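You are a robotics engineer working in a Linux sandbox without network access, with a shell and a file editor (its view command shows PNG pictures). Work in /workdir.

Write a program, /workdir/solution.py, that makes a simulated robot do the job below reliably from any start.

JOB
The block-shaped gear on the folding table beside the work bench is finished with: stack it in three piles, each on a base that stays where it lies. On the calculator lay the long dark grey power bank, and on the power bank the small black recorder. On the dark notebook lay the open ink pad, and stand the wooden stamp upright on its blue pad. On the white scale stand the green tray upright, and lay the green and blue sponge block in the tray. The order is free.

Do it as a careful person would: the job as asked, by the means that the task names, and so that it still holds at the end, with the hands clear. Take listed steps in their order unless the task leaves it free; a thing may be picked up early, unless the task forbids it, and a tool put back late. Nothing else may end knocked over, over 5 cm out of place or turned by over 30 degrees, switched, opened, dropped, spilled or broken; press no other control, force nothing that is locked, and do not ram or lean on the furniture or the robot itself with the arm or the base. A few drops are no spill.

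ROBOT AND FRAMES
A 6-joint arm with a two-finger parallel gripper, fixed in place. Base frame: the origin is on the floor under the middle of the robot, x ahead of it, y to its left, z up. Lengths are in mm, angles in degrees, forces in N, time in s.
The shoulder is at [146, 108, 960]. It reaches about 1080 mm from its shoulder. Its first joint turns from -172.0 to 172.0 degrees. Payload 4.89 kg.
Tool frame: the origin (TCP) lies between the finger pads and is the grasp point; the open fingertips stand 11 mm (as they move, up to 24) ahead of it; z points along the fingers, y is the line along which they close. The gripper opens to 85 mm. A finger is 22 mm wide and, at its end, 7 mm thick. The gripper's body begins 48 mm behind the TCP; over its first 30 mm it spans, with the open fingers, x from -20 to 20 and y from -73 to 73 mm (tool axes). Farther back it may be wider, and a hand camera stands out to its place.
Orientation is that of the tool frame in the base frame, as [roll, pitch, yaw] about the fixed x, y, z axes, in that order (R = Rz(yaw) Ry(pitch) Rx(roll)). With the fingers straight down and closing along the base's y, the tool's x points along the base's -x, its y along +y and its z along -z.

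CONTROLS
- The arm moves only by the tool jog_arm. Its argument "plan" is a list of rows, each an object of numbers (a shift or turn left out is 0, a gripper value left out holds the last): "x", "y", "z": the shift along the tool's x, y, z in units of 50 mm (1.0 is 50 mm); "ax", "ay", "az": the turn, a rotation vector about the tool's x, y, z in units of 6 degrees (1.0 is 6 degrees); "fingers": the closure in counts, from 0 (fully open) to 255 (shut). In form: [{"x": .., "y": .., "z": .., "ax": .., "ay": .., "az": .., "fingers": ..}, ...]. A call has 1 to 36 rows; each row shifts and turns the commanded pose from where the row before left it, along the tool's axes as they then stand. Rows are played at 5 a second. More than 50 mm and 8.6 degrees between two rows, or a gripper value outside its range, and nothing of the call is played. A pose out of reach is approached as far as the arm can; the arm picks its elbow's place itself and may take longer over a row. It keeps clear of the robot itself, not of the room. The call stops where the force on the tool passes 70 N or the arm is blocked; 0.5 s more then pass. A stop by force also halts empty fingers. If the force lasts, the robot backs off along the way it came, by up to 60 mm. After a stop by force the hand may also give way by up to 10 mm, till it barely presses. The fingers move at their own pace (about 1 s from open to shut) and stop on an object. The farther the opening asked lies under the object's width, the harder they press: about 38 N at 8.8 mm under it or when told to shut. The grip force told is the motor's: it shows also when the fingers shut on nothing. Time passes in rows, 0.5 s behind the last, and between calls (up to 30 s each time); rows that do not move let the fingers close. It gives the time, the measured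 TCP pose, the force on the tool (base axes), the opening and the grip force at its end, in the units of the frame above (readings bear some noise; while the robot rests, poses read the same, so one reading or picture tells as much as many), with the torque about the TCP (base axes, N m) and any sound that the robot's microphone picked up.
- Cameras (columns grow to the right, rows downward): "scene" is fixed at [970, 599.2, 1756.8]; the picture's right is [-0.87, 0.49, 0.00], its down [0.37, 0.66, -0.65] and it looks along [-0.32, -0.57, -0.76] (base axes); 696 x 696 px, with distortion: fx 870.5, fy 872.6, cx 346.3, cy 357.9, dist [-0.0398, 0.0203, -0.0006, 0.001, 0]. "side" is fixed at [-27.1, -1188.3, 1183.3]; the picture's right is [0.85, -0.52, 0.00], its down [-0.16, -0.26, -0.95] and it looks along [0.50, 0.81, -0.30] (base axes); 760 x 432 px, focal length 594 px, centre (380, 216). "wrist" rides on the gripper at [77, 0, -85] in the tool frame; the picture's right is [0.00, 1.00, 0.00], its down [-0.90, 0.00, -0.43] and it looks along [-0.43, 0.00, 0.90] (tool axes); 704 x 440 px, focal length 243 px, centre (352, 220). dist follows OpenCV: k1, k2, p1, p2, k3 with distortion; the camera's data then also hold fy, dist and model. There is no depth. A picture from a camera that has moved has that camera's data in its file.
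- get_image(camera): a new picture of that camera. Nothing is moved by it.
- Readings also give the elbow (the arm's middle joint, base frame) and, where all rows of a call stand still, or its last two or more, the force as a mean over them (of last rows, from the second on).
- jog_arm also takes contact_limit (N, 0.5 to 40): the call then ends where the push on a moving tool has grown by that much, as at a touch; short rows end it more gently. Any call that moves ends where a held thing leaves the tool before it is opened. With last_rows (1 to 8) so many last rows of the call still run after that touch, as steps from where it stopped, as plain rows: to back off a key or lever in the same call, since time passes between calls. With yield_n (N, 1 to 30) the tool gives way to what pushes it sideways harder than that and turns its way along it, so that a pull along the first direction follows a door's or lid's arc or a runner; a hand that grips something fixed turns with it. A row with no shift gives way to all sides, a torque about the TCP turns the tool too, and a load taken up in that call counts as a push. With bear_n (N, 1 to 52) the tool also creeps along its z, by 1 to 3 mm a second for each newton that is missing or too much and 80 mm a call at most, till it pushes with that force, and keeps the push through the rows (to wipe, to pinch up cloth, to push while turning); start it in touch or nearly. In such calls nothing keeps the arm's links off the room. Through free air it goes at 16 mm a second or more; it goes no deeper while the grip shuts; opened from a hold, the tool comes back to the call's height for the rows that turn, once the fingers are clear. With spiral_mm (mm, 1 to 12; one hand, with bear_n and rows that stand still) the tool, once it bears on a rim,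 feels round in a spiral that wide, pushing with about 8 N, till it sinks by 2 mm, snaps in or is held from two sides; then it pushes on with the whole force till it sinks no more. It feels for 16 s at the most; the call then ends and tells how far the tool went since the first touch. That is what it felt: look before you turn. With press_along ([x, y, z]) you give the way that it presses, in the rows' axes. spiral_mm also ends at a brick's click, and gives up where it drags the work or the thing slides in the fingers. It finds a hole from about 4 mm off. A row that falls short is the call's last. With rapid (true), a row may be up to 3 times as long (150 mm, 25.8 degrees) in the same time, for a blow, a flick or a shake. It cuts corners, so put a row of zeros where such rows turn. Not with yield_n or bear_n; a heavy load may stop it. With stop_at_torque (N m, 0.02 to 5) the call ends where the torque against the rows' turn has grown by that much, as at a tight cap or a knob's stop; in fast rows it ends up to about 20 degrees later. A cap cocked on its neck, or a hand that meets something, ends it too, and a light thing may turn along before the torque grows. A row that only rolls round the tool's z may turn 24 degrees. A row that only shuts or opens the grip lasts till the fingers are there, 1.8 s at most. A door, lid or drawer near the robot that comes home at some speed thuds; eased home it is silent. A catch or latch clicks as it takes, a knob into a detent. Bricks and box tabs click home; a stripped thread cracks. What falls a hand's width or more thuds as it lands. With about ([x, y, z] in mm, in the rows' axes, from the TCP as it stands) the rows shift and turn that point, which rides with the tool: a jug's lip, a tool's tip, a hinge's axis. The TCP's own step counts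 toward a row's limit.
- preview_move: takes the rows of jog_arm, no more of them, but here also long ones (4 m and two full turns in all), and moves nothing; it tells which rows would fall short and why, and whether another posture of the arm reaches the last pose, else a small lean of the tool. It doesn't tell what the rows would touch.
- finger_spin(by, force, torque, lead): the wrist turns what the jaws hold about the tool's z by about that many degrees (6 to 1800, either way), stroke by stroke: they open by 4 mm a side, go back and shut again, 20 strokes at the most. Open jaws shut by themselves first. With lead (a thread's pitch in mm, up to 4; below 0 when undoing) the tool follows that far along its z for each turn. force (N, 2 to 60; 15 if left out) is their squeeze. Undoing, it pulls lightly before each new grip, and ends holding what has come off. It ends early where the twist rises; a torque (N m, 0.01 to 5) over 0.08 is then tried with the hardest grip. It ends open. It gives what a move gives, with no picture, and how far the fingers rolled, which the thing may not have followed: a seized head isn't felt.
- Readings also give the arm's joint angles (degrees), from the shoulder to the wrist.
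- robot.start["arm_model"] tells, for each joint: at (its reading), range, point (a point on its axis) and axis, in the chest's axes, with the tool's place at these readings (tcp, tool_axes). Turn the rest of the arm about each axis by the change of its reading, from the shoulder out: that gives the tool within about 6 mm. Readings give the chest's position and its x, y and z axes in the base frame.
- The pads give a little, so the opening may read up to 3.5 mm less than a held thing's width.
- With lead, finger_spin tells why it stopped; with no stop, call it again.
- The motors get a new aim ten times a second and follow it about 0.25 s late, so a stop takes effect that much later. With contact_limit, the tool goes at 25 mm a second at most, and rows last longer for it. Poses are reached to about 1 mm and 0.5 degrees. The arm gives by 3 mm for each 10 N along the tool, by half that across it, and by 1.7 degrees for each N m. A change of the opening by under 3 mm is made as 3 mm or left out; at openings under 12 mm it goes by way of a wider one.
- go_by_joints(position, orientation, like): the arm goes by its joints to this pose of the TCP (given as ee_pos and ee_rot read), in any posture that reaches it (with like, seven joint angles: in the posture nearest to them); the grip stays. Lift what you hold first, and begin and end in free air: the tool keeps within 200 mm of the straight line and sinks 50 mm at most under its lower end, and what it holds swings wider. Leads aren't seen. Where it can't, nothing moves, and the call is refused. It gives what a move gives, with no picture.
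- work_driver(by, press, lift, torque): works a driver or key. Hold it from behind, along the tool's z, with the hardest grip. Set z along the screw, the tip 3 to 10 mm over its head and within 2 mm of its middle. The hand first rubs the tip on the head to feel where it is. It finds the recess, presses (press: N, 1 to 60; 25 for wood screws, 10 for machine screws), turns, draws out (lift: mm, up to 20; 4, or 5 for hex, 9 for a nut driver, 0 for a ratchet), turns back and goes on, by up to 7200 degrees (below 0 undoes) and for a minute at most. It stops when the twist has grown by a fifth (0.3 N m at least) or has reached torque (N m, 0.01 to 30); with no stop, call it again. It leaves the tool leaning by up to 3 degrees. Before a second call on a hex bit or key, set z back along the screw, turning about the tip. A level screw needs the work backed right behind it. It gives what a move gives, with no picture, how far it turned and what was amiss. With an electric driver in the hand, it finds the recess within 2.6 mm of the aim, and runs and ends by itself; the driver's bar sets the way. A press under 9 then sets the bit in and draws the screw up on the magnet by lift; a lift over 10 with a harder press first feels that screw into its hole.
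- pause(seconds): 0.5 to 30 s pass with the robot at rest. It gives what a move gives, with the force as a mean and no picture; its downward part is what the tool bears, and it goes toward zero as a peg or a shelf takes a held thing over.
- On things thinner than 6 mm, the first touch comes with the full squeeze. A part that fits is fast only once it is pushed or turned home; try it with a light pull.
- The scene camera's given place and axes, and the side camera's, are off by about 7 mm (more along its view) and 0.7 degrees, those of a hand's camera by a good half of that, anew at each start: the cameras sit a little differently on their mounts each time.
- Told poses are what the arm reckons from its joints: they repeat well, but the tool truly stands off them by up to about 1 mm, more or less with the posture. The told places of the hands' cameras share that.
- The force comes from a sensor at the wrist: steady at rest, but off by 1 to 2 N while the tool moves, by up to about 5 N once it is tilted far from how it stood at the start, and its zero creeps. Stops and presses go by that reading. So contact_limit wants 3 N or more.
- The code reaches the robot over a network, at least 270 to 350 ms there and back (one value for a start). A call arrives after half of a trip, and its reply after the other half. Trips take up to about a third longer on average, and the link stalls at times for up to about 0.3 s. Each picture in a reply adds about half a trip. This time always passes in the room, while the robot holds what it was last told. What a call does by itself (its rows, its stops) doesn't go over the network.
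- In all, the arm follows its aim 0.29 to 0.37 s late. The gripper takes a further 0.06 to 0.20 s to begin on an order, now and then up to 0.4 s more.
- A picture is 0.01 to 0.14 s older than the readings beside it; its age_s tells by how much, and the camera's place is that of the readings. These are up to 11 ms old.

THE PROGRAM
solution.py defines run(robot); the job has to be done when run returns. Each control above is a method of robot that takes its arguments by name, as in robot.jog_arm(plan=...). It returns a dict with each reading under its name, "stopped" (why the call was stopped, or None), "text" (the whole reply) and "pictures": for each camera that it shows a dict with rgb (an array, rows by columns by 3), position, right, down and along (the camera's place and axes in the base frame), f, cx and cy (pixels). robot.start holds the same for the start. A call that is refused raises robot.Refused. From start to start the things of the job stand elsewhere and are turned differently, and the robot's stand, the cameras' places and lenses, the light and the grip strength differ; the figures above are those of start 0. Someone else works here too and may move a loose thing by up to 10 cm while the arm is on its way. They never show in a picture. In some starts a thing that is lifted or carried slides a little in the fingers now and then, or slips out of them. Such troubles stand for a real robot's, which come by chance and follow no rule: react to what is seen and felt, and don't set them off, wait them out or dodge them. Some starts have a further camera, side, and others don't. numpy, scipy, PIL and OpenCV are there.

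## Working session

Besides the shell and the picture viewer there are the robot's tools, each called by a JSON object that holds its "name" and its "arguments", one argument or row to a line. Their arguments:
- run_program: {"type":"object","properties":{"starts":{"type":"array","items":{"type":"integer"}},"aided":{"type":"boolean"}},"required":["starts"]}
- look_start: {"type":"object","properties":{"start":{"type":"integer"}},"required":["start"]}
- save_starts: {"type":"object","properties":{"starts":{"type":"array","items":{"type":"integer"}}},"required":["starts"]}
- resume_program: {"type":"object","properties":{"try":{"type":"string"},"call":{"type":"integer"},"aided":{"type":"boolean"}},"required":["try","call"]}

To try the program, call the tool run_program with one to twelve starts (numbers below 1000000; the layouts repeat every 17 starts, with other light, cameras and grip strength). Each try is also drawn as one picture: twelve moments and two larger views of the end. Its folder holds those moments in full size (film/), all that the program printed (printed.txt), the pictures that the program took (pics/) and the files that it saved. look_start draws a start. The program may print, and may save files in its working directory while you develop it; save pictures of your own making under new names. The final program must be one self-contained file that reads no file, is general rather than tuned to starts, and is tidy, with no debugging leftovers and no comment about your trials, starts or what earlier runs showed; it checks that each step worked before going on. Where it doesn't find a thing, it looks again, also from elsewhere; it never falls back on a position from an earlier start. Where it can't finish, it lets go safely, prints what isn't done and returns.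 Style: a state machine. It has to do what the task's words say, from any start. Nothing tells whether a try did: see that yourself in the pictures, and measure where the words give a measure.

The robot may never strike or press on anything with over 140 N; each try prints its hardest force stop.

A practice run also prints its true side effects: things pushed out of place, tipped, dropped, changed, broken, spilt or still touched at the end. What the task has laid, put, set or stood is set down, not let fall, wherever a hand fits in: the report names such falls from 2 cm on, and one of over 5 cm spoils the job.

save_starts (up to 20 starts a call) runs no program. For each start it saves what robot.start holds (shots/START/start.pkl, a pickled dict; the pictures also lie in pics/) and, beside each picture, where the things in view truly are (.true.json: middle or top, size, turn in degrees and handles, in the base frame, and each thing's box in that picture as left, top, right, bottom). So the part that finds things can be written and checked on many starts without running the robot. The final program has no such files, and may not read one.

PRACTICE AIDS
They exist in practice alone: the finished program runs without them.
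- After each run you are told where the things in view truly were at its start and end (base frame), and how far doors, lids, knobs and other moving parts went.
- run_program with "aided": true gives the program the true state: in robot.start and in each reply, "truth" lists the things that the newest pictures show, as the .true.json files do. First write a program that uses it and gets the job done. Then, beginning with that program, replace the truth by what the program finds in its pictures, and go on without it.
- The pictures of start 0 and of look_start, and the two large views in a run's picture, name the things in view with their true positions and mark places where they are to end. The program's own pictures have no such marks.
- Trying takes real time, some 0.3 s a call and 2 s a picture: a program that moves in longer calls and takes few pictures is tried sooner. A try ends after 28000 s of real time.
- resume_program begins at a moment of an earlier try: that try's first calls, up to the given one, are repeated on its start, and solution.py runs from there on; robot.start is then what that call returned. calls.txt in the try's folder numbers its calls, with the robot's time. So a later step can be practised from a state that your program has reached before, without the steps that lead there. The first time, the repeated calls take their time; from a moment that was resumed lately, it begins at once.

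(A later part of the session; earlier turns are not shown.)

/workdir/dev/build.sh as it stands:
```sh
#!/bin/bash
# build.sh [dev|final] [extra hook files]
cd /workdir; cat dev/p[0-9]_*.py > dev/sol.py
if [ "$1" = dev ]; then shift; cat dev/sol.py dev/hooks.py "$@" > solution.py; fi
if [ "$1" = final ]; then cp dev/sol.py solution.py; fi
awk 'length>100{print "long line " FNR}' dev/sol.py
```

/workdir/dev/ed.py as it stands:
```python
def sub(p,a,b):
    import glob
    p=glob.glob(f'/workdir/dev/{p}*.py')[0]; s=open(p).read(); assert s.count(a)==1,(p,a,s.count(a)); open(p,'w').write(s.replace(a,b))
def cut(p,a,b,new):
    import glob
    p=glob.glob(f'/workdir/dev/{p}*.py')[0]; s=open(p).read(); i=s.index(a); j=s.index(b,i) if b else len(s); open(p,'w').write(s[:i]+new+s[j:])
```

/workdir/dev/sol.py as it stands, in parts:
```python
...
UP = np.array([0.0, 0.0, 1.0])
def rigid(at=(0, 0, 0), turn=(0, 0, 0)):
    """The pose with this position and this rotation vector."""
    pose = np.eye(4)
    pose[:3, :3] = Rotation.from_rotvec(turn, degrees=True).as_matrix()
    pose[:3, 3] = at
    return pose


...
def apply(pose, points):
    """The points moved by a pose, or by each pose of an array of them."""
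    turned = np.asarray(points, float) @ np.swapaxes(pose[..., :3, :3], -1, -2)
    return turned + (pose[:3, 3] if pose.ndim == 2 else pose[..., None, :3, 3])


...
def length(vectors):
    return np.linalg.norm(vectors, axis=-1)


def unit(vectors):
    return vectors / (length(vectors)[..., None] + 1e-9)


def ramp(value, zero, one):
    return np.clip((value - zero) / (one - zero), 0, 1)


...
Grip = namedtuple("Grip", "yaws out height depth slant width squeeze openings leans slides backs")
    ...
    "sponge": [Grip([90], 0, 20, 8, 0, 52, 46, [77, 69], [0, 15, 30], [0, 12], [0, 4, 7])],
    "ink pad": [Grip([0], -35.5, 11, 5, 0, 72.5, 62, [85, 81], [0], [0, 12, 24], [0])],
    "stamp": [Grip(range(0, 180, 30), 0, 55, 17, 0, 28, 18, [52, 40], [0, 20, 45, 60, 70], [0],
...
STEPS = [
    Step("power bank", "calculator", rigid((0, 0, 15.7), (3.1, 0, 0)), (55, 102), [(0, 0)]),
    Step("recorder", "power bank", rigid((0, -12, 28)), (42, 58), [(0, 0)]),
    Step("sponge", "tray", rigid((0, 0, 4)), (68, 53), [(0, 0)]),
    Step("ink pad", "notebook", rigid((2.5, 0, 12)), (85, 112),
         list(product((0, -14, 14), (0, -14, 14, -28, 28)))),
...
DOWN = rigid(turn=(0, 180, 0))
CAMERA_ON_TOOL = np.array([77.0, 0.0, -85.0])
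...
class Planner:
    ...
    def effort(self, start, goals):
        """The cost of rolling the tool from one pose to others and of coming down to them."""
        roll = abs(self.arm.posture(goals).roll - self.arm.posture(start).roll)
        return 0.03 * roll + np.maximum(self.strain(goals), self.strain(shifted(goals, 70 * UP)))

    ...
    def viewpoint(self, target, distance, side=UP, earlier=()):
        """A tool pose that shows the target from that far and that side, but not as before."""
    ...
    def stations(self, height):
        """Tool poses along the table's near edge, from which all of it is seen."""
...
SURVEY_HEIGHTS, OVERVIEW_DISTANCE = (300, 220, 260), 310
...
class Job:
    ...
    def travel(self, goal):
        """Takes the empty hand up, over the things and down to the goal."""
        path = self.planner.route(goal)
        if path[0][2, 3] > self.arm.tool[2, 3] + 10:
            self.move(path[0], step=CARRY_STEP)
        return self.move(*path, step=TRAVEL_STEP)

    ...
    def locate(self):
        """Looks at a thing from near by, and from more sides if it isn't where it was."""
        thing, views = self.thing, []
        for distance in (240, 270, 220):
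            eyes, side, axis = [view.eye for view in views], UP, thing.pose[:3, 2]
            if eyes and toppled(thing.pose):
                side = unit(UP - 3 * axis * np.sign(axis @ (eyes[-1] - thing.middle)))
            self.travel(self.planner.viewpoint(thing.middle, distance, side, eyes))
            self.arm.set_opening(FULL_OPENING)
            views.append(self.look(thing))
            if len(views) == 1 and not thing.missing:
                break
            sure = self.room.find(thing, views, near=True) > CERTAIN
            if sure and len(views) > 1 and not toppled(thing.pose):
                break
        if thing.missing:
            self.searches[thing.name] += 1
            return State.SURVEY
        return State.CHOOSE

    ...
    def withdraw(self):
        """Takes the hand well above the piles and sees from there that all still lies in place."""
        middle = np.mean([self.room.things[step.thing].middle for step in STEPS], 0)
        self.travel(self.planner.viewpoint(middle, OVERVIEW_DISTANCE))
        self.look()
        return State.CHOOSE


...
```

```bash
cd /workdir; cat dev/p6*.py; cat dev/padtest.py; cat /tmp/cyc.py
```

```text
# ---------------------------------------------------------------- planning

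BLOCKED = 1e3
ROUTE_CELL = 12.0
SLIDING_OPENING = 20

# A hold is the tool's pose in the thing's frame; a stance is where the fingers close or open.
Hold = namedtuple("Hold", "grip pose")
Stance = namedtuple("Stance", "tool opening")


def cheapest(options, complete):
    """The best of (cost, option) pairs, once complete has added its (cost, result) to each."""
    best = BLOCKED, None
    for cost, option in sorted(options, key=lambda pair: pair[0]):
        if cost >= best[0]:
            break
        more, result = complete(option)
        if cost + more < best[0]:
            best = cost + more, result
    return best


def holds_of(name):
    """All ways to hold a thing, as (cost, hold) pairs."""
    def both_ways(values):
        return sorted({sign * value for value in values for sign in (1, -1)})

    for grip in GRIPS[name]:
        for yaw, lean, slide, back, flip in product(
                grip.yaws, both_ways(grip.leans), both_ways(grip.slides), grip.backs, (0, 180)):
            ahead = grip.depth - tip_reach(grip.width) - back
            pose = (rigid(turn=yaw * UP) @ rigid((slide, grip.out, grip.height), (grip.slant, 0, 0))
                    @ DOWN @ rigid(turn=(0, lean, 0)) @ rigid((0, 0, ahead), flip * UP))
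            yield 0.5 * abs(slide) + 2 * back, Hold(grip, pose)


def way_out(tool):
    """The most upward direction in which the pads slide off what is between them."""
    return unit(UP - tool[2, 1] * tool[:3, 1])


class Planner:
    """Chooses holds, viewpoints and routes that keep clear of the things and of the fan."""

    def __init__(self, arm, room):
        self.arm, self.room = arm, room

    def strain(self, tools):
        """The cost of these tool poses for the arm's reach, its joints and the fan's head."""
        posture = self.arm.posture(tools)
        cost = (30 * ramp(posture.reach, 760, 810) ** 2 + 12 * ramp(abs(posture.roll), 80, 160)
                + 30 * length(tools[..., :3, 2] + UP))
        low = posture.wrist[..., 2].min(-1) < self.room.table.top + 100
        blocked = (posture.reach > 810) | (abs(posture.roll) > 160) | (posture.bend > 0.95) | low
        head = self.room.fan_head()
        if head is not None:
            gap = np.minimum(length(posture.wrist - head).min(-1) - 45,
                             length(apply(tools, HAND_HULL) - head).min(-1)) - FAN_HEAD_RADIUS
            cost += 40 * ramp(gap, 50, 0) ** 2
            blocked |= gap < 0
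        return cost + BLOCKED * blocked

    def effort(self, start, goals):
        """The cost of rolling the tool from one pose to others and of coming down to them."""
        roll = abs(self.arm.posture(goals).roll - self.arm.posture(start).roll)
        return 0.03 * roll + np.maximum(self.strain(goals), self.strain(shifted(goals, 70 * UP)))

    def stance(self, tool, grip, terrains):
        """The best opening with which to close or open at this pose: (cost, stance)."""
        def crowding(opening):
            points = apply(tool, hand_points(opening, 12))
            return sum(cost for cost, terrain in terrains if terrain.gap(points) < 2)

        aside = self.room.table.margin(self.arm.posture(tool).wrist[1]) < -100
        if aside or abs(tool[2, 1]) > 0.7:
            return BLOCKED, None
        closed = crowding(grip.width)
        return cheapest([(4 * rank, opening) for rank, opening in enumerate(grip.openings)],
                        lambda opening: (max(closed, crowding(opening)), Stance(tool, opening)))

    def surroundings(self, *without):
        """The terrain at three margins, each with the cost of touching it."""
        terrain = self.room.terrain(*without)
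        return [(BLOCKED, terrain), (25, terrain.widened(2)), (8, terrain.widened(6))]

    def seats(self, step):
        """Poses for the thing on its base where nothing lies, as (cost, pose) pairs."""
        thing, base = self.room.things_of(step)
        terrain = self.room.terrain(thing, base, *self.room.riders(thing))
        points, goals = cloud(thing.parts, 8), []
        for yaw, offset in product(range(0, 360, 15), step.offsets):
            on_seat = rigid((*offset, 0), yaw * UP)
            pose, spare = base.pose @ step.seat @ on_seat, slack(step, on_seat)
            if spare > 5 and terrain.gap(apply(pose, points)) > -4:
                askew = 15 * abs(np.sin(np.radians(2 * yaw)))
                goals.append((askew + 0.6 * length(offset) + max(0, 18 - spare), pose))
        return goals

    def free_places(self, thing):
        """The nearest poses for the thing on the bare table, as (cost, pose) pairs."""
        table, terrain = self.room.table, self.room.terrain(thing, *self.room.riders(thing))
        spots = table.grid(25.0).reshape(-1, 2)
        spots = spots[table.margin(spots) > 30]
        spots = spots[np.argsort(length(spots - thing.middle[:2]))]
        rests = [(0, (0, 0, 0))] + [(150, turn) for turn in HALFWAY_UP.get(thing.name, [])]
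        spaces = [(0, terrain.widened(36)), (30, terrain.widened(10))]
        points, goals = cloud(thing.parts, 12), []
        for (awkward, turn), (tight, space), yaw in product(rests, spaces, range(0, 360, 20)):
            lying = rigid(turn=yaw * UP) @ rigid(turn=turn)
            body = apply(lying, points)
            covered = spots[:, None] + body[:, :2]
            free = (space.under(covered).max(1) <= table.top) & (table.margin(covered).min(1) > 20)
            goals += [(awkward + tight + 0.1 * length(spot - thing.middle[:2]),
                       shifted(lying, (*spot, table.top - body[:, 2].min())))
                      for spot in spots[free][:24:4]]
        return goals

    def putting(self, hold, start, goals, terrains):
        """The best of the goals for a thing held so: (cost, stance)."""
        if not goals:
            return BLOCKED, None
        tools = np.array([pose for _, pose in goals]) @ hold.pose
        costs = [cost for cost, _ in goals] + self.effort(start, tools)
        return cheapest(zip(costs, tools), lambda tool: self.stance(tool, hold.grip, terrains))

    def taking(self, thing, goals, failed):
        """The best hold that also serves for one of the goals, with its stance, or None."""
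        terrains = self.surroundings(thing)
        cleared = self.surroundings(thing, *self.room.riders(thing))
        costs, holds = zip(*holds_of(thing.name))
        tools = thing.pose @ np.array([hold.pose for hold in holds])
        costs = costs + self.effort(self.arm.tool, tools)
        for tool in failed:
            costs += 20 * (length(tools[:, :3] - tool[:3]).max(-1) < 6)

        def complete(hold):
            cost, stance = self.stance(thing.pose @ hold.pose, hold.grip, terrains)
            if stance is not None:
                cost += self.putting(hold, stance.tool, goals, cleared)[0]
            return cost, (hold, stance)

        return cheapest(zip(costs, holds), complete)[1]

    def sliding(self, thing):
        """The tool's pose on top of a hemmed-in thing and the shift that frees it, or None."""
        terrains = self.surroundings(thing, *self.room.riders(thing))
        terrain, holds = terrains[0][1], list(holds_of(thing.name))
        body = 0.9 * apply(thing.pose, cloud(thing.parts, 8)) + 0.1 * thing.middle
        top = self.room.terrain().under(thing.middle + disc(12, 0)).max()
        spot = (*thing.middle[:2], top + tip_reach(SLIDING_OPENING))
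        tools = tool_poses([[*spot, yaw, 0, 0] for yaw in range(0, 360, 30)])
        crowded = terrain.gap(apply(tools, hand_points(SLIDING_OPENING, 12))) < 2
        costs = self.effort(self.arm.tool, tools) + BLOCKED * crowded

        def complete(shift):
            swept = body + np.linspace(0.2, 1, 5)[:, None, None] * shift
            if terrain.gap(swept).min() < -1 or self.room.table.margin(thing.middle + shift) < 45:
                return BLOCKED, None
            at = shifted(thing.pose, shift)
            cost, _ = cheapest(holds, lambda hold: self.stance(at @ hold.pose, hold.grip, terrains))
            return cost, (tools[costs.argmin()], shift)

        return cheapest([(costs.min() + 0.4 * distance, shift) for distance in (20, 35, 55, 80)
                         for shift in disc(distance, 0)], complete)[1]

    def viewpoint(self, target, distance, side=UP, earlier=()):
        """A tool pose that shows the target from that far and that side, but not as before."""
        ahead = CAMERA_ON_TOOL + distance * unit(np.array([-0.2, 0, 1]))
        tools = np.array([rigid(target, yaw * UP) @ DOWN @ rigid(turn=lean) @ rigid(-ahead)
                          for yaw in range(0, 360, 15)
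                          for lean in product((0, -15, 15), (0, -15, 15, 30), [0])])
        eyes = apply(tools, [CAMERA_ON_TOOL])[:, 0]
        costs = self.effort(self.arm.tool, tools) + 60 * (1 - unit(eyes - target) @ side)
        for eye in earlier:
            costs += 40 * ramp(length(eyes - eye), 130, 30)
        return tools[costs.argmin()]

    def stations(self, height):
        """Tool poses along the table's near edge, from which all of it is seen."""
        table = self.room.table
        short, long = np.argsort(table.half)
        inward = table.pose[:3, short] * np.sign(table.pose[:3, short] @ place_of(table.pose))
        middle = place_of(table.pose) + (120 - table.half[short]) * inward + height * UP
        yaw = np.degrees(np.arctan2(inward[1], inward[0]))
        tools = tool_poses([[*middle + along * table.pose[:3, long], yaw, 0, 0]
                            for along in np.linspace(-1, 1, 4) * (table.half[long] - 180)])
        return list(tools[self.strain(tools) < 30])

    def raised(self, coordinates, terrain):
        """The coordinates at a safe height: high for the empty hand, low for a load."""
        tools, top = tool_poses(coordinates), self.room.table.top
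        hand = apply(tools, hand_points(round(self.arm.opening), 18))
        tips = hand[..., 2].min(-1)
        if self.room.held:
            load = apply(tools, self.load())
            bottom, gap = load[..., 2].min(-1), terrain.gap(load)
            clear_if_dropped = np.maximum(load[..., 2].max(-1) - tips + 4, 20) - gap
            rise = np.max([8 - terrain.gap(hand), 13 - gap,
                           np.minimum(clear_if_dropped, top + 44 - bottom)], 0)
        else:
            rise = np.max([25 - terrain.gap(hand), top + 95 - tips, 0 * tips], 0)
        return coordinates + np.eye(6)[2] * rise[..., None]

    def load(self):
        """Points throughout the held thing, in the tool frame."""
        thing = self.room.held[0]
        return apply(inverse(self.arm.tool) @ thing.pose, cloud(thing.parts, 14))

    def route(self, goal):
        """Tool poses at a safe height, from above where the tool is to above the goal."""
        terrain = self.room.terrain().widened(12)
        ends = np.array([self.arm.coordinates(self.arm.tool), self.arm.coordinates(goal)])
        around = grid(ends[:, :2].min(0) - 200, ends[:, :2].max(0) + 200, ROUTE_CELL).reshape(-1, 2)
        behind, ahead = (length(around - end[:2])[:, None] + 1e-6 for end in ends)
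        between = (ahead * ends[0] + behind * ends[1]) / (behind + ahead)
        spots = np.vstack([ends, np.c_[around, between[:, 2:]]])
        tools = tool_poses(self.raised(spots, terrain))
        costs = 1 + 0.3 * self.strain(tools)
        if self.room.held:
            costs += self.hazard(apply(tools, self.load()), terrain)
        way = spots[cheapest_way(spots[:, :2], costs)]
        way[1:-1] = (way[:-2] + 2 * way[1:-1] + way[2:]) / 4
        steps = np.diff(way, axis=0)
        times, ticks = evenly(np.maximum(length(steps[:, :2]) / 10, length(steps[:, 3:]) / 4))
        way = self.raised(interp1d(times, way, axis=0)(ticks), terrain)
        way[:, 2] = maximum_filter1d(way[:, 2], 3)
        return list(tool_poses(way))

    def hazard(self, points, terrain):
        """The cost of a load brushing past things here, or slipping out and landing badly."""
        beneath, table = terrain.under(points), self.room.table
        cost = (0.3 * beneath.std(-1) + 12 * ramp(points[..., 2].min(-1) - table.top, 44, 70)
                + 40 * ramp(table.margin(points.mean(-2)), 55, -15) ** 2
                + sum(3 * ramp(terrain.widened(more).gap(points), 8, 0) for more in (8, 16)))
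        for thing in self.room.others(*self.room.held):
            if thing.name in BUTTONS:
                button = apply(thing.pose, BUTTONS[thing.name])
                cost += 4 * (length(points[..., :2] - button[:2]).min(-1) < 20)
        return cost


def cheapest_way(spots, costs):
    """The indices of the cheapest chain of neighbouring spots, from the first to the second."""
    here, there = KDTree(spots).query_pairs(2.3 * ROUTE_CELL, output_type="ndarray").T
    weights = (length(spots[here] - spots[there]) + 1) * (costs[here] + costs[there])
    links = coo_matrix((weights, (here, there)), (len(spots),) * 2)
    _, onward = dijkstra(links, directed=False, indices=1, return_predecessors=True)
    way = [0]
    while way[-1] != 1:
        way.append(onward[way[-1]])
    return way



_V={'old':Grip([0], -35.5, 11, 5, 0, 72.5, 62, [85, 81], [0], [0], [0]),
    'deep':Grip([0], -34, 9, 5, 0, 76, 62, [85], [0], [0], [0])}
def run(robot):
    j=Job(_Robot(robot)); j.survey(); pad=j.room.things['ink pad']; home=pad.pose.copy(); tally=Counter()
    nb=STEPS[3]
    for k in range(_CYCLES):
        name=list(_V)[k%len(_V)]; GRIPS['ink pad']=[_V[name]]
        for _ in range(3):
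            j.thing=pad
            if pad.missing or pad.seen_from>CLOSE_LOOK: j.locate()
        if pad.missing: break
        far=length(pad.middle[:2]-home[:2,3])>300
        j.step=None if far else nb
        j.goals=(lambda:[(0,home)]) if far else (lambda:j.planner.seats(nb))
        s=State.APPROACH; _p('VARIANT',name)
        while s is not State.CHOOSE:
            was=s; s=getattr(j,s.name.lower())()
            if was is State.GRIP: tally[name,'w',round(j.arm.opening)]+=1
            if was is State.CARRY: tally[name,s.name]+=1
    print(sorted(tally.items(),key=str))
_CYCLES=6
```

```bash
cd /workdir; cat dev/p5*.py; sed -n 1,110p dev/p2*.py; ls runs | tail -20
```

```text
# ---------------------------------------------------------------- the arm

DOWN = rigid(turn=(0, 180, 0))
CAMERA_ON_TOOL = np.array([77.0, 0.0, -85.0])

Posture = namedtuple("Posture", "heading reach roll bend wrist")


def tool_poses(coordinates):
    """Tool poses from rows of x, y, z, yaw and the lean about x and y."""
    rows = np.reshape(coordinates, (-1, 6))
    yaw = Rotation.from_rotvec(rows[:, 3:4] * UP, degrees=True)
    lean = Rotation.from_rotvec(np.c_[rows[:, 4:], np.zeros(len(rows))], degrees=True)
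    poses = np.tile(np.eye(4), (len(rows), 1, 1))
    poses[:, :3, :3], poses[:, :3, 3] = (lean * yaw).as_matrix() @ DOWN[:3, :3], rows[:, :3]
    return poses.reshape(*np.shape(coordinates)[:-1], 4, 4)


def evenly(spans):
    """The times at which these spans begin and end, and even ticks at most 1 apart."""
    times = np.r_[0, np.cumsum(spans + 1e-6)]
    return times, np.linspace(0, times[-1], int(times[-1]) + 2)


def paced(poses, step):
    """Evenly spaced poses along a line of them, at most a step or 7 degrees apart."""
    places, turns = place_of(poses), Rotation.from_matrix(poses[:, :3, :3])
    angles = np.degrees((turns[1:] * turns[:-1].inv()).magnitude())
    times, ticks = evenly(np.maximum(length(np.diff(places, axis=0)) / step, angles / 7))
    return list(map(rigid, interp1d(times, places, axis=0)(ticks),
                    Slerp(times, turns)(ticks).as_rotvec(degrees=True)))


class Arm:
    """Moves the robot and keeps its latest readings."""

    def __init__(self, robot):
        self.robot, self.reading = robot, robot.start
        self.shoulder = np.add(robot.start["chest position"], robot.start["arm_model"]["point"][0])

    @property
    def tool(self):
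        turn = Rotation.from_euler("xyz", self.reading["ee_rot"], degrees=True)
        return rigid(self.reading["ee_pos"], turn.as_rotvec(degrees=True))

    @property
    def opening(self):
        return min(self.reading["width"], FULL_OPENING)

    def posture(self, tools):
        """How the arm stands for these tool poses, with points along its wrist."""
        axis = tools[..., :3, 2]
        centre = place_of(tools) - 242 * axis
        out = centre - self.shoulder
        heading = (np.arctan2(out[..., 1], out[..., 0])
                   - np.arcsin(np.minimum(134 / length(out[..., :2]), 1)))
        left = np.stack([-np.sin(heading), np.cos(heading), 0 * heading], -1)
        link = unit(np.cross(left, axis))
        joint = centre + 100 * link
        roll = np.arctan2((link * tools[..., :3, 1]).sum(-1), (link * tools[..., :3, 0]).sum(-1))
        wrist = [centre + 60 * axis, centre, centre - 50 * axis]
        wrist += [joint - offset * left for offset in (0, 65, 127, 160)]
        return Posture(np.degrees(heading), length(joint - 134 * left - self.shoulder),
                       np.degrees(roll), abs((axis * left).sum(-1)), np.stack(wrist, -2))

    def coordinates(self, tool):
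        """The inverse of tool_poses, with the yaw that the last joint reaches."""
        sine = np.cross(-UP, tool[:3, 2])
        lean = unit(sine) * np.degrees(np.arctan2(length(sine), -tool[2, 2]))
        yaw = turn_of(rigid(turn=-lean) @ tool @ DOWN)[2]
        heading = self.posture(tool).heading
        return np.array([*place_of(tool), heading + wrap(yaw - heading), *lean[:2]])

    def move(self, *poses, step, **options):
        """Moves through these poses, a step a row; tells whether nothing stopped the arm."""
        poses, rows = paced(np.array([self.tool, *poses]), step), []
        for before, after in zip(poses, poses[1:]):
            change = inverse(before) @ after
            values = np.r_[place_of(change) / 50, turn_of(change) / 6].tolist()
            rows.append(dict(zip(("x", "y", "z", "ax", "ay", "az"), values)))
        return all(self.jog(rows[first:first + 36], **options) for first in range(0, len(rows), 36))

    def jog(self, rows, **options):
        try:
            self.reading = self.robot.jog_arm(plan=rows, **options)
        except self.robot.Refused as refusal:
            print("A move was refused:", refusal)
            return False
        return not self.reading["stopped"]

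    def set_opening(self, opening):
        if abs(opening - self.opening) > 0.8:
            self.jog([{"fingers": round(255 * (1 - opening / FULL_OPENING))}])

    @property
    def holding(self):
        """Whether the fingers press on something that is between them."""
        return (self.reading["grasp_force"] > 1.5 and self.opening > 1.2
                and "left the tool" not in (self.reading["stopped"] or ""))

    def picture(self):
        return self.robot.get_image(camera="wrist")["pictures"]["wrist"]


# ---------------------------------------------------------------- shapes

YELLOW, DARK, WHITE, GREEN, MOSS, BLUE, SLATE, RED, WOOD, HIDDEN = range(10)
SOLID, MARK, HOLLOW = range(3)
CELL = 2.0

Part = namedtuple("Part", "kind colour points trim", defaults=[()])


def solid(colour, *outlines, trim=()):
    """A convex body spanned by these outlines; its edges may also show the trim's colours."""
    return Part(SOLID, colour, np.vstack(outlines), trim)


def mark(colour, points):
    """A flat patch of another colour on a thing's top."""
    return Part(MARK, colour, points)


def hollow(colour, *outlines):
    """A recess in a thing's top."""
    return Part(HOLLOW, colour, np.vstack(outlines))


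WEDGE = 0.054

SHAPES = {
    "fan": [
        solid(WHITE, disc(107, 2), disc(107, 10), disc(50, 30))],
    "scale": [
        solid(WHITE, outline(78, 104.5, 20, 0), outline(85, 110, 20, 15), outline(84, 109, 20, 18)),
        mark(DARK, disc(9, 19, (55, -86)))],
    "calculator": [
        solid(WHITE, outline(50, 72.5, 8, 0), outline(50, 72.5, 8, 14, slope=WEDGE),
              outline(48, 71, 7, 15.7, slope=WEDGE)),
        mark(RED, outline(8.5, 6, 1, 18.5, (-34, 12.5), WEDGE)),
        mark(BLUE, outline(8.5, 6, 1, 18.5, (9.5, -54.5), WEDGE)),
        mark(DARK, outline(16.7, 3.6, 1, 15.7, (22, 62), WEDGE))],
    "tray": [
        solid(GREEN, outline(62, 47, 14, 0), outline(73, 58, 19, 33.5), outline(73, 58, 19, 35)),
        mark(GREEN, outline(73, 58, 19, 35)),
        hollow(MOSS, outline(61, 46, 12, 4), outline(66.5, 51.5, 14, 35))],
    "ink pad": [
        solid(DARK, outline(54, 35, 3, 0, (0, 36.5)), outline(54, 35, 3, 8.5, (0, 36.5))),
        solid(DARK, outline(54, 36, 3, 0, (0, -36)), outline(54, 36, 3, 16, (0, -36))),
        hollow(DARK, outline(51, 33, 2, 4, (0, 35)), outline(51, 33, 2, 9, (0, 35))),
        hollow(DARK, outline(51, 33, 2, 14, (0, -36)), outline(51, 33, 2, 17, (0, -36))),
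        mark(BLUE, outline(49.5, 31, 1, 13.5, (0, -36)))],
    "notebook": [
        solid(DARK, outline(74.5, 105, 4, 0, (2.5, 0)), outline(74.5, 105, 4, 12, (2.5, 0)))],
    "power bank": [
        solid(DARK, outline(35.5, 79, 4, 0), outline(38.5, 82, 7, 4.5), outline(38.5, 82, 7, 23),
              outline(34, 77.5, 4, 28)),
        mark(WHITE, outline(5.8, 6.8, 1, 28, (8.3, 59)))],
    "recorder": [
        solid(DARK, outline(27.5, 42.5, 3, 0), outline(29.5, 44.5, 4.5, 3),
              outline(29.5, 44.5, 4.5, 26), outline(27, 41, 3, 30)),
        mark(WHITE, outline(9.2, 17.2, 1, 30, (16, -24)))],
    "sponge": [
        solid(SLATE, outline(32, 47, 7, 0), outline(32, 47, 7, 24.5)),
        solid(MOSS, outline(32, 47, 7, 24.5), outline(32, 47, 7, 31))],
    "stamp": [
        solid(WOOD, outline(25.7, 12.4, 1, 0), outline(25.7, 12.4, 1, 16), trim=(WHITE, RED)),
        solid(WOOD, disc(6.3, 16), disc(6.3, 34)),
        solid(WOOD, disc(6.3, 34), disc(14.3, 55), disc(12, 65), disc(4, 68))],
}

BUTTONS = {"scale": (55, -86, 19), "power bank": (25, 59, 28)}

# Turns from upright: those in which a thing may lie after a fall, and those in which it may be
# let go on the way back to upright. From its slant the recorder sinks onto its underside.
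OTHER_RESTS = {"stamp": [(90, 0, 0), (0, 90, 0)], "recorder": [(0, 90, 0), (0, -90, 0)]}
HALFWAY_UP = {"stamp": [(90, 0, 0)], "recorder": [(0, 48, 0), (0, -48, 0)]}


def corners_of(parts):
    return np.vstack([part.points for part in parts])


def cloud(parts, spacing):
    """Points throughout the shape, about that far apart."""
    share = np.linspace(0, 1, 7)[:, None, None, None]
    points = np.vstack([(share * part.points[:, None] + (1 - share) * part.points).reshape(-1, 3)
                        for part in parts])
    return points[np.unique(np.rint(points / spacing), return_index=True, axis=0)[1]]


def relief(parts, pose):
    """Grid points that the shape covers, with its lowest and highest z: (xy, low, high)."""
    corners = apply(pose, corners_of(parts))[:, :2]
    flat = grid(corners.min(0), corners.max(0), CELL).reshape(-1, 2)
    low, high = np.full(len(flat), np.inf), np.full(len(flat), -np.inf)
    for part in parts:
        if part.kind == MARK:
            continue
        planes = ConvexHull(apply(pose, part.points)).equations
        rise = np.where(abs(planes[:, 2]) < 1e-6, 1e-6, planes[:, 2])
        z = -(flat @ planes[:, :2].T + planes[:, 3]) / rise
        enters, leaves = z[:, rise < 0].max(1), z[:, rise > 0].min(1)
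        hit = enters < leaves
        if part.kind == SOLID:
            low[hit], high[hit] = np.minimum(low, enters)[hit], np.maximum(high, leaves)[hit]
        elif tilt_of(pose) < 45:
            high[hit] = np.minimum(high, enters)[hit]
    covered = low < high
    return flat[covered], low[covered], high[covered]


class Terrain:
    """A height map of the table and of the things on it."""
025_start1017
025_start1018
025_start1019
025_start1020
025_start1021
025_start1022
025_start1023
026_start1019
027_start1019
028_start1019
029_start1019
030_start1012
030_start1015
030_start1019
030_start65
030_start66
030_start67
030_start68
030_start69
031_start1019
```

```bash
cd /workdir/dev; python - <<'E'
from ed import *
sub('p4','''[Grip([0], -35.5, 11, 5, 0, 72.5, 62, [85, 81], [0], [0, 12, 24], [0])]''','''[Grip([0], -34, 9, 5, 0, 76, 62, [85], [0], [0, 12, 24], [0])]''')
cut('p6','    def viewpoint(','    def stations(','''    def viewpoint(self, things, distance, side=UP, earlier=()):
        """A tool pose that shows the things from that far and that side, but not as before."""
        middles = np.array([thing.middle for thing in things])
        target = (middles.min(0) + middles.max(0)) / 2
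        ahead = CAMERA_ON_TOOL + distance * unit(np.array([-0.2, 0, 1]))
        tools = np.array([rigid(target, yaw * UP) @ DOWN @ rigid(turn=lean) @ rigid(-ahead)
                          for yaw in range(0, 360, 15)
                          for lean in product((0, -15, 15), (0, -15, 15, 30), [0])])
        eyes = apply(tools, [CAMERA_ON_TOOL])[:, 0]
        down_the_picture = np.ptp(tools[:, :3, 0] @ middles.T, axis=1)
        costs = (self.effort(self.arm.tool, tools) + 60 * (1 - unit(eyes - target) @ side)
                 + 0.3 * down_the_picture)
        for eye in earlier:
            costs += 40 * ramp(length(eyes - eye), 130, 30)
        return tools[costs.argmin()]

''')
sub('p7','self.planner.viewpoint(thing.middle, distance, side, eyes)','self.planner.viewpoint([thing], distance, side, eyes)')
sub('p7','''        middle = np.mean([self.room.things[step.thing].middle for step in STEPS], 0)
        self.travel(self.planner.viewpoint(middle, OVERVIEW_DISTANCE))
''','''        stacked = [self.room.things[step.thing] for step in STEPS]
        self.travel(self.planner.viewpoint(stacked, OVERVIEW_DISTANCE))
''')
E
grep -n "viewpoint" *.py | grep -v "^final\|^sol.py"; cd ..; bash dev/build.sh dev; cat dev/hooks.py; grep -A12 ^WITHDRAW runs/030_start65/out.txt
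```

```text
p6_plan.py:44:    """Chooses holds, viewpoints and routes that keep clear of the things and of the fan."""
p6_plan.py:167:    def viewpoint(self, things, distance, side=UP, earlier=()):
p7_machine.py:164:            self.travel(self.planner.viewpoint([thing], distance, side, eyes))
p7_machine.py:299:        self.travel(self.planner.viewpoint(stacked, OVERVIEW_DISTANCE))


# ---------------------------------------------------------------- practice logging
import time as _time, json as _json, pickle as _pickle, traceback as _tb
_f=open('out.txt','w'); _T={}; _J=[]; _N=[0,0]; _log=open('log.jsonl','w')
_NAMES={'calculator':'calculator','notebook':'notebook','power bank':'power bank','recorder':'small recorder','ink pad':'ink pad','stamp':'rubber stamp','tray':'green parts tray','sponge':'sponge','scale':'kitchen scale pan_top'}
def _p(*a): _f.write(' '.join(str(x) for x in a)+'\n'); _f.flush()
def _r(v,n=1): return np.round(np.asarray(v,float),n).tolist()
def _err(th):
    t=_T.get(_NAMES.get(th.name))
    if th.pose is None: return 'nopose'
    s=f'at {_r(th.pose[:3,3],0)} tilt {tilt_of(th.pose):.0f}'
    if t is None: return s
    c=corners_of(th.parts); c=apply(th.pose,(c.min(0)+c.max(0))/2)
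    if th.name=='scale': return s+f" err {_r(apply(th.pose,(0,18,18))-t['top'])}"
    if th.name=='notebook': c=apply(th.pose,(0,0,6))
    y=np.degrees(np.arctan2(th.pose[1,0],th.pose[0,0]))-t.get('yaw',np.nan)
    return s+f" err {_r(c-t['centre'])} yaw {(y+90)%180-90:.1f} truetilt {t.get('tilt')}"
class _Robot:
    def __init__(s,r): s.r=r; s.start=r.start; s.Refused=r.Refused; s.last=r.start
    def jog_arm(s,plan,**k):
        r=s.last=s.r.jog_arm(plan=plan,**k); _N[0]+=1
        _p(f"    #{_N[0]} jog {len(plan)}",k or '',plan[0].get('fingers',''),r['ee_pos'],r['ee_rot'],'F',r['ft_force'],'w',r['width'],r['grasp_force'],'t',r['t'],r['stopped'] or '',r.get('sound','')); return r
    def get_image(s,camera):
        r=s.r.get_image(camera=camera); _N[0]+=1; _N[1]+=1
        for t in r.get('truth',[]):
            k=t['name']+('_top' if 'top' in t else '')
            if k in _T and 'centre' in t and k in _NAMES.values() and length(np.subtract(t['centre'],_T[k]['centre']))>4 and k not in [_NAMES[h.name] for h in _J[0].room.held]: _p('    CHANGE',k,_T[k]['centre'],'->',t['centre'],t.get('tilt'))
            _T[k]=t
        _p(f"    #{_N[0]} picture {_N[1]}")
        j=_J[0]
        for h in j.room.held: _p('      held',h.name,_err(h))
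        _log.write(_json.dumps(dict(tag='x',cam=camera,truth=r.get('truth',[]),pos=s.last['ee_pos'],rot=s.last['ee_rot'],width=s.last['width'],t=s.last['t'],call=_N[0],held=[h.name for h in j.room.held],mount=None if j.mount is None else j.mount.tolist(),table=[j.room.table.pose.tolist(),j.room.table.half.tolist()],belief={n:[t.pose.tolist(),bool(t.missing),min(t.seen_from,9999)] for n,t in j.room.things.items() if t.pose is not None}))+'\n'); _log.flush()
        return r
def _wrap(cls,name,after,before=None):
    old=getattr(cls,name)
    def new(*a,**k):
        if before: before(*a,**k)
        r=old(*a,**k); after(r,*a,**k); return r
    setattr(cls,name,new)
_S={}
_wrap(Room,'judge',lambda r,s,th,*a:_S.setdefault(th.name,[]).append(f'{r.support:.2f}/{r.share:.2f}'))
def _upd(r,s,view,focus=None):
    for n,v in _S.items():
        t=s.things[n]
        if len(v)>1 or t is focus: _p('      ','*' if t is focus else ' ',n,v[0],max(v[1:] or ['']),'MISSING' if t.missing else '',_err(t),f'from {t.seen_from:.0f}')
_wrap(Room,'update',_upd,lambda *a,**k:_S.clear())
_wrap(Room,'find',lambda r,s,th,views,near:_p('       find',th.name,near,len(views),f'{r:.2f}','MISSING' if th.missing else '',_err(th)))
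_wrap(Planner,'taking',lambda r,s,th,*a:_p('       taking',th.name,r and (_r(r[0].pose[:3,3]),_r(s.arm.coordinates(r[1].tool)),r[1].opening)))
for _s in State:
    if _s is not State.FINISHED: _wrap(Job,_s.name.lower(),lambda *a:0,lambda j,_s=_s:_p(_s.name,j.thing and j.thing.name,j.step and j.step.base,f'cpu {_time.process_time():.0f}') if _s is not State.CHOOSE else 0)
_wrap(Job,'__init__',lambda r,j,*a:_J.append(j))
_run=run
def run(robot):
    try: _run(_Robot(robot))
    except Exception: _p(_tb.format_exc()); raise
    j=_J[0]; _p('END',dict(j.attempts),dict(j.searches),_N,f'cpu {_time.process_time():.0f}'); print('END',dict(j.attempts),dict(j.searches),_N)
    for st in STEPS:
        a,b=j.room.things_of(st)
        if a.pose is not None and b.pose is not None: o=inverse(b.pose@st.seat)@a.pose; _p('  ',st.thing,j.room.is_done(st),f'slack {slack(st,o):.1f} tilt {tilt_of(o):.1f} dz {o[2,3]:.1f}',_err(a))
WITHDRAW notebook scale cpu 27
    #132 jog 4   [814.2, 9.0, 958.3] [-179.7, 0.1, -120.0] F [0.2, 0.1, -0.3] w 85.3 0.1 t 263.0  
    #133 picture 39
         stamp 0.70/1.00 0.73/1.00  at [916.0, 51.0, 726.0] tilt 0 err [0.2, 1.5, -1.0] yaw -0.5 truetilt 0 from 178
         sponge 0.53/1.00 0.54/1.00  at [746.0, 96.0, 722.0] tilt 0 err [-1.2, 1.3, -0.5] yaw nan truetilt None from 232
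         tray 0.64/1.00 0.74/1.00  at [749.0, 93.0, 718.0] tilt 0 err [0.7, 3.8, 0.5] yaw -2.0 truetilt 0 from 243
         ink pad 0.69/0.94 0.71/0.93  at [952.0, 49.0, 712.0] tilt 0 err [-1.2, -0.1, -0.5] yaw -1.2 truetilt 0 from 226
         scale 0.79/0.84 0.81/0.84  at [749.0, 72.0, 700.0] tilt 0 err [-0.6, 1.8, 0.0] from 180
         notebook 0.58/0.91 0.71/0.72  at [949.0, 45.0, 700.0] tilt 0 err [-1.0, -5.2, 0.0] yaw -0.8 truetilt 0 from 238
END {'power bank': 1, 'recorder': 1, 'sponge': 1, 'ink pad': 1, 'stamp': 1, 'tray': 1} {} [133, 39] cpu 27
   power bank True slack 14.8 tilt 0.3 dz 0.1 at [738.0, -152.0, 716.0] tilt 3 err [-1.0, -0.2, -0.3] yaw -0.3 truetilt 3
   recorder True slack 11.2 tilt 0.3 dz 0.1 at [739.0, -166.0, 743.0] tilt 3 err [-1.0, 0.4, 0.1] yaw -0.4 truetilt 3
   sponge True slack 17.0 tilt 0.0 dz -0.0 at [746.0, 96.0, 722.0] tilt 0 err [-1.2, 1.3, -0.5] yaw nan truetilt None
```

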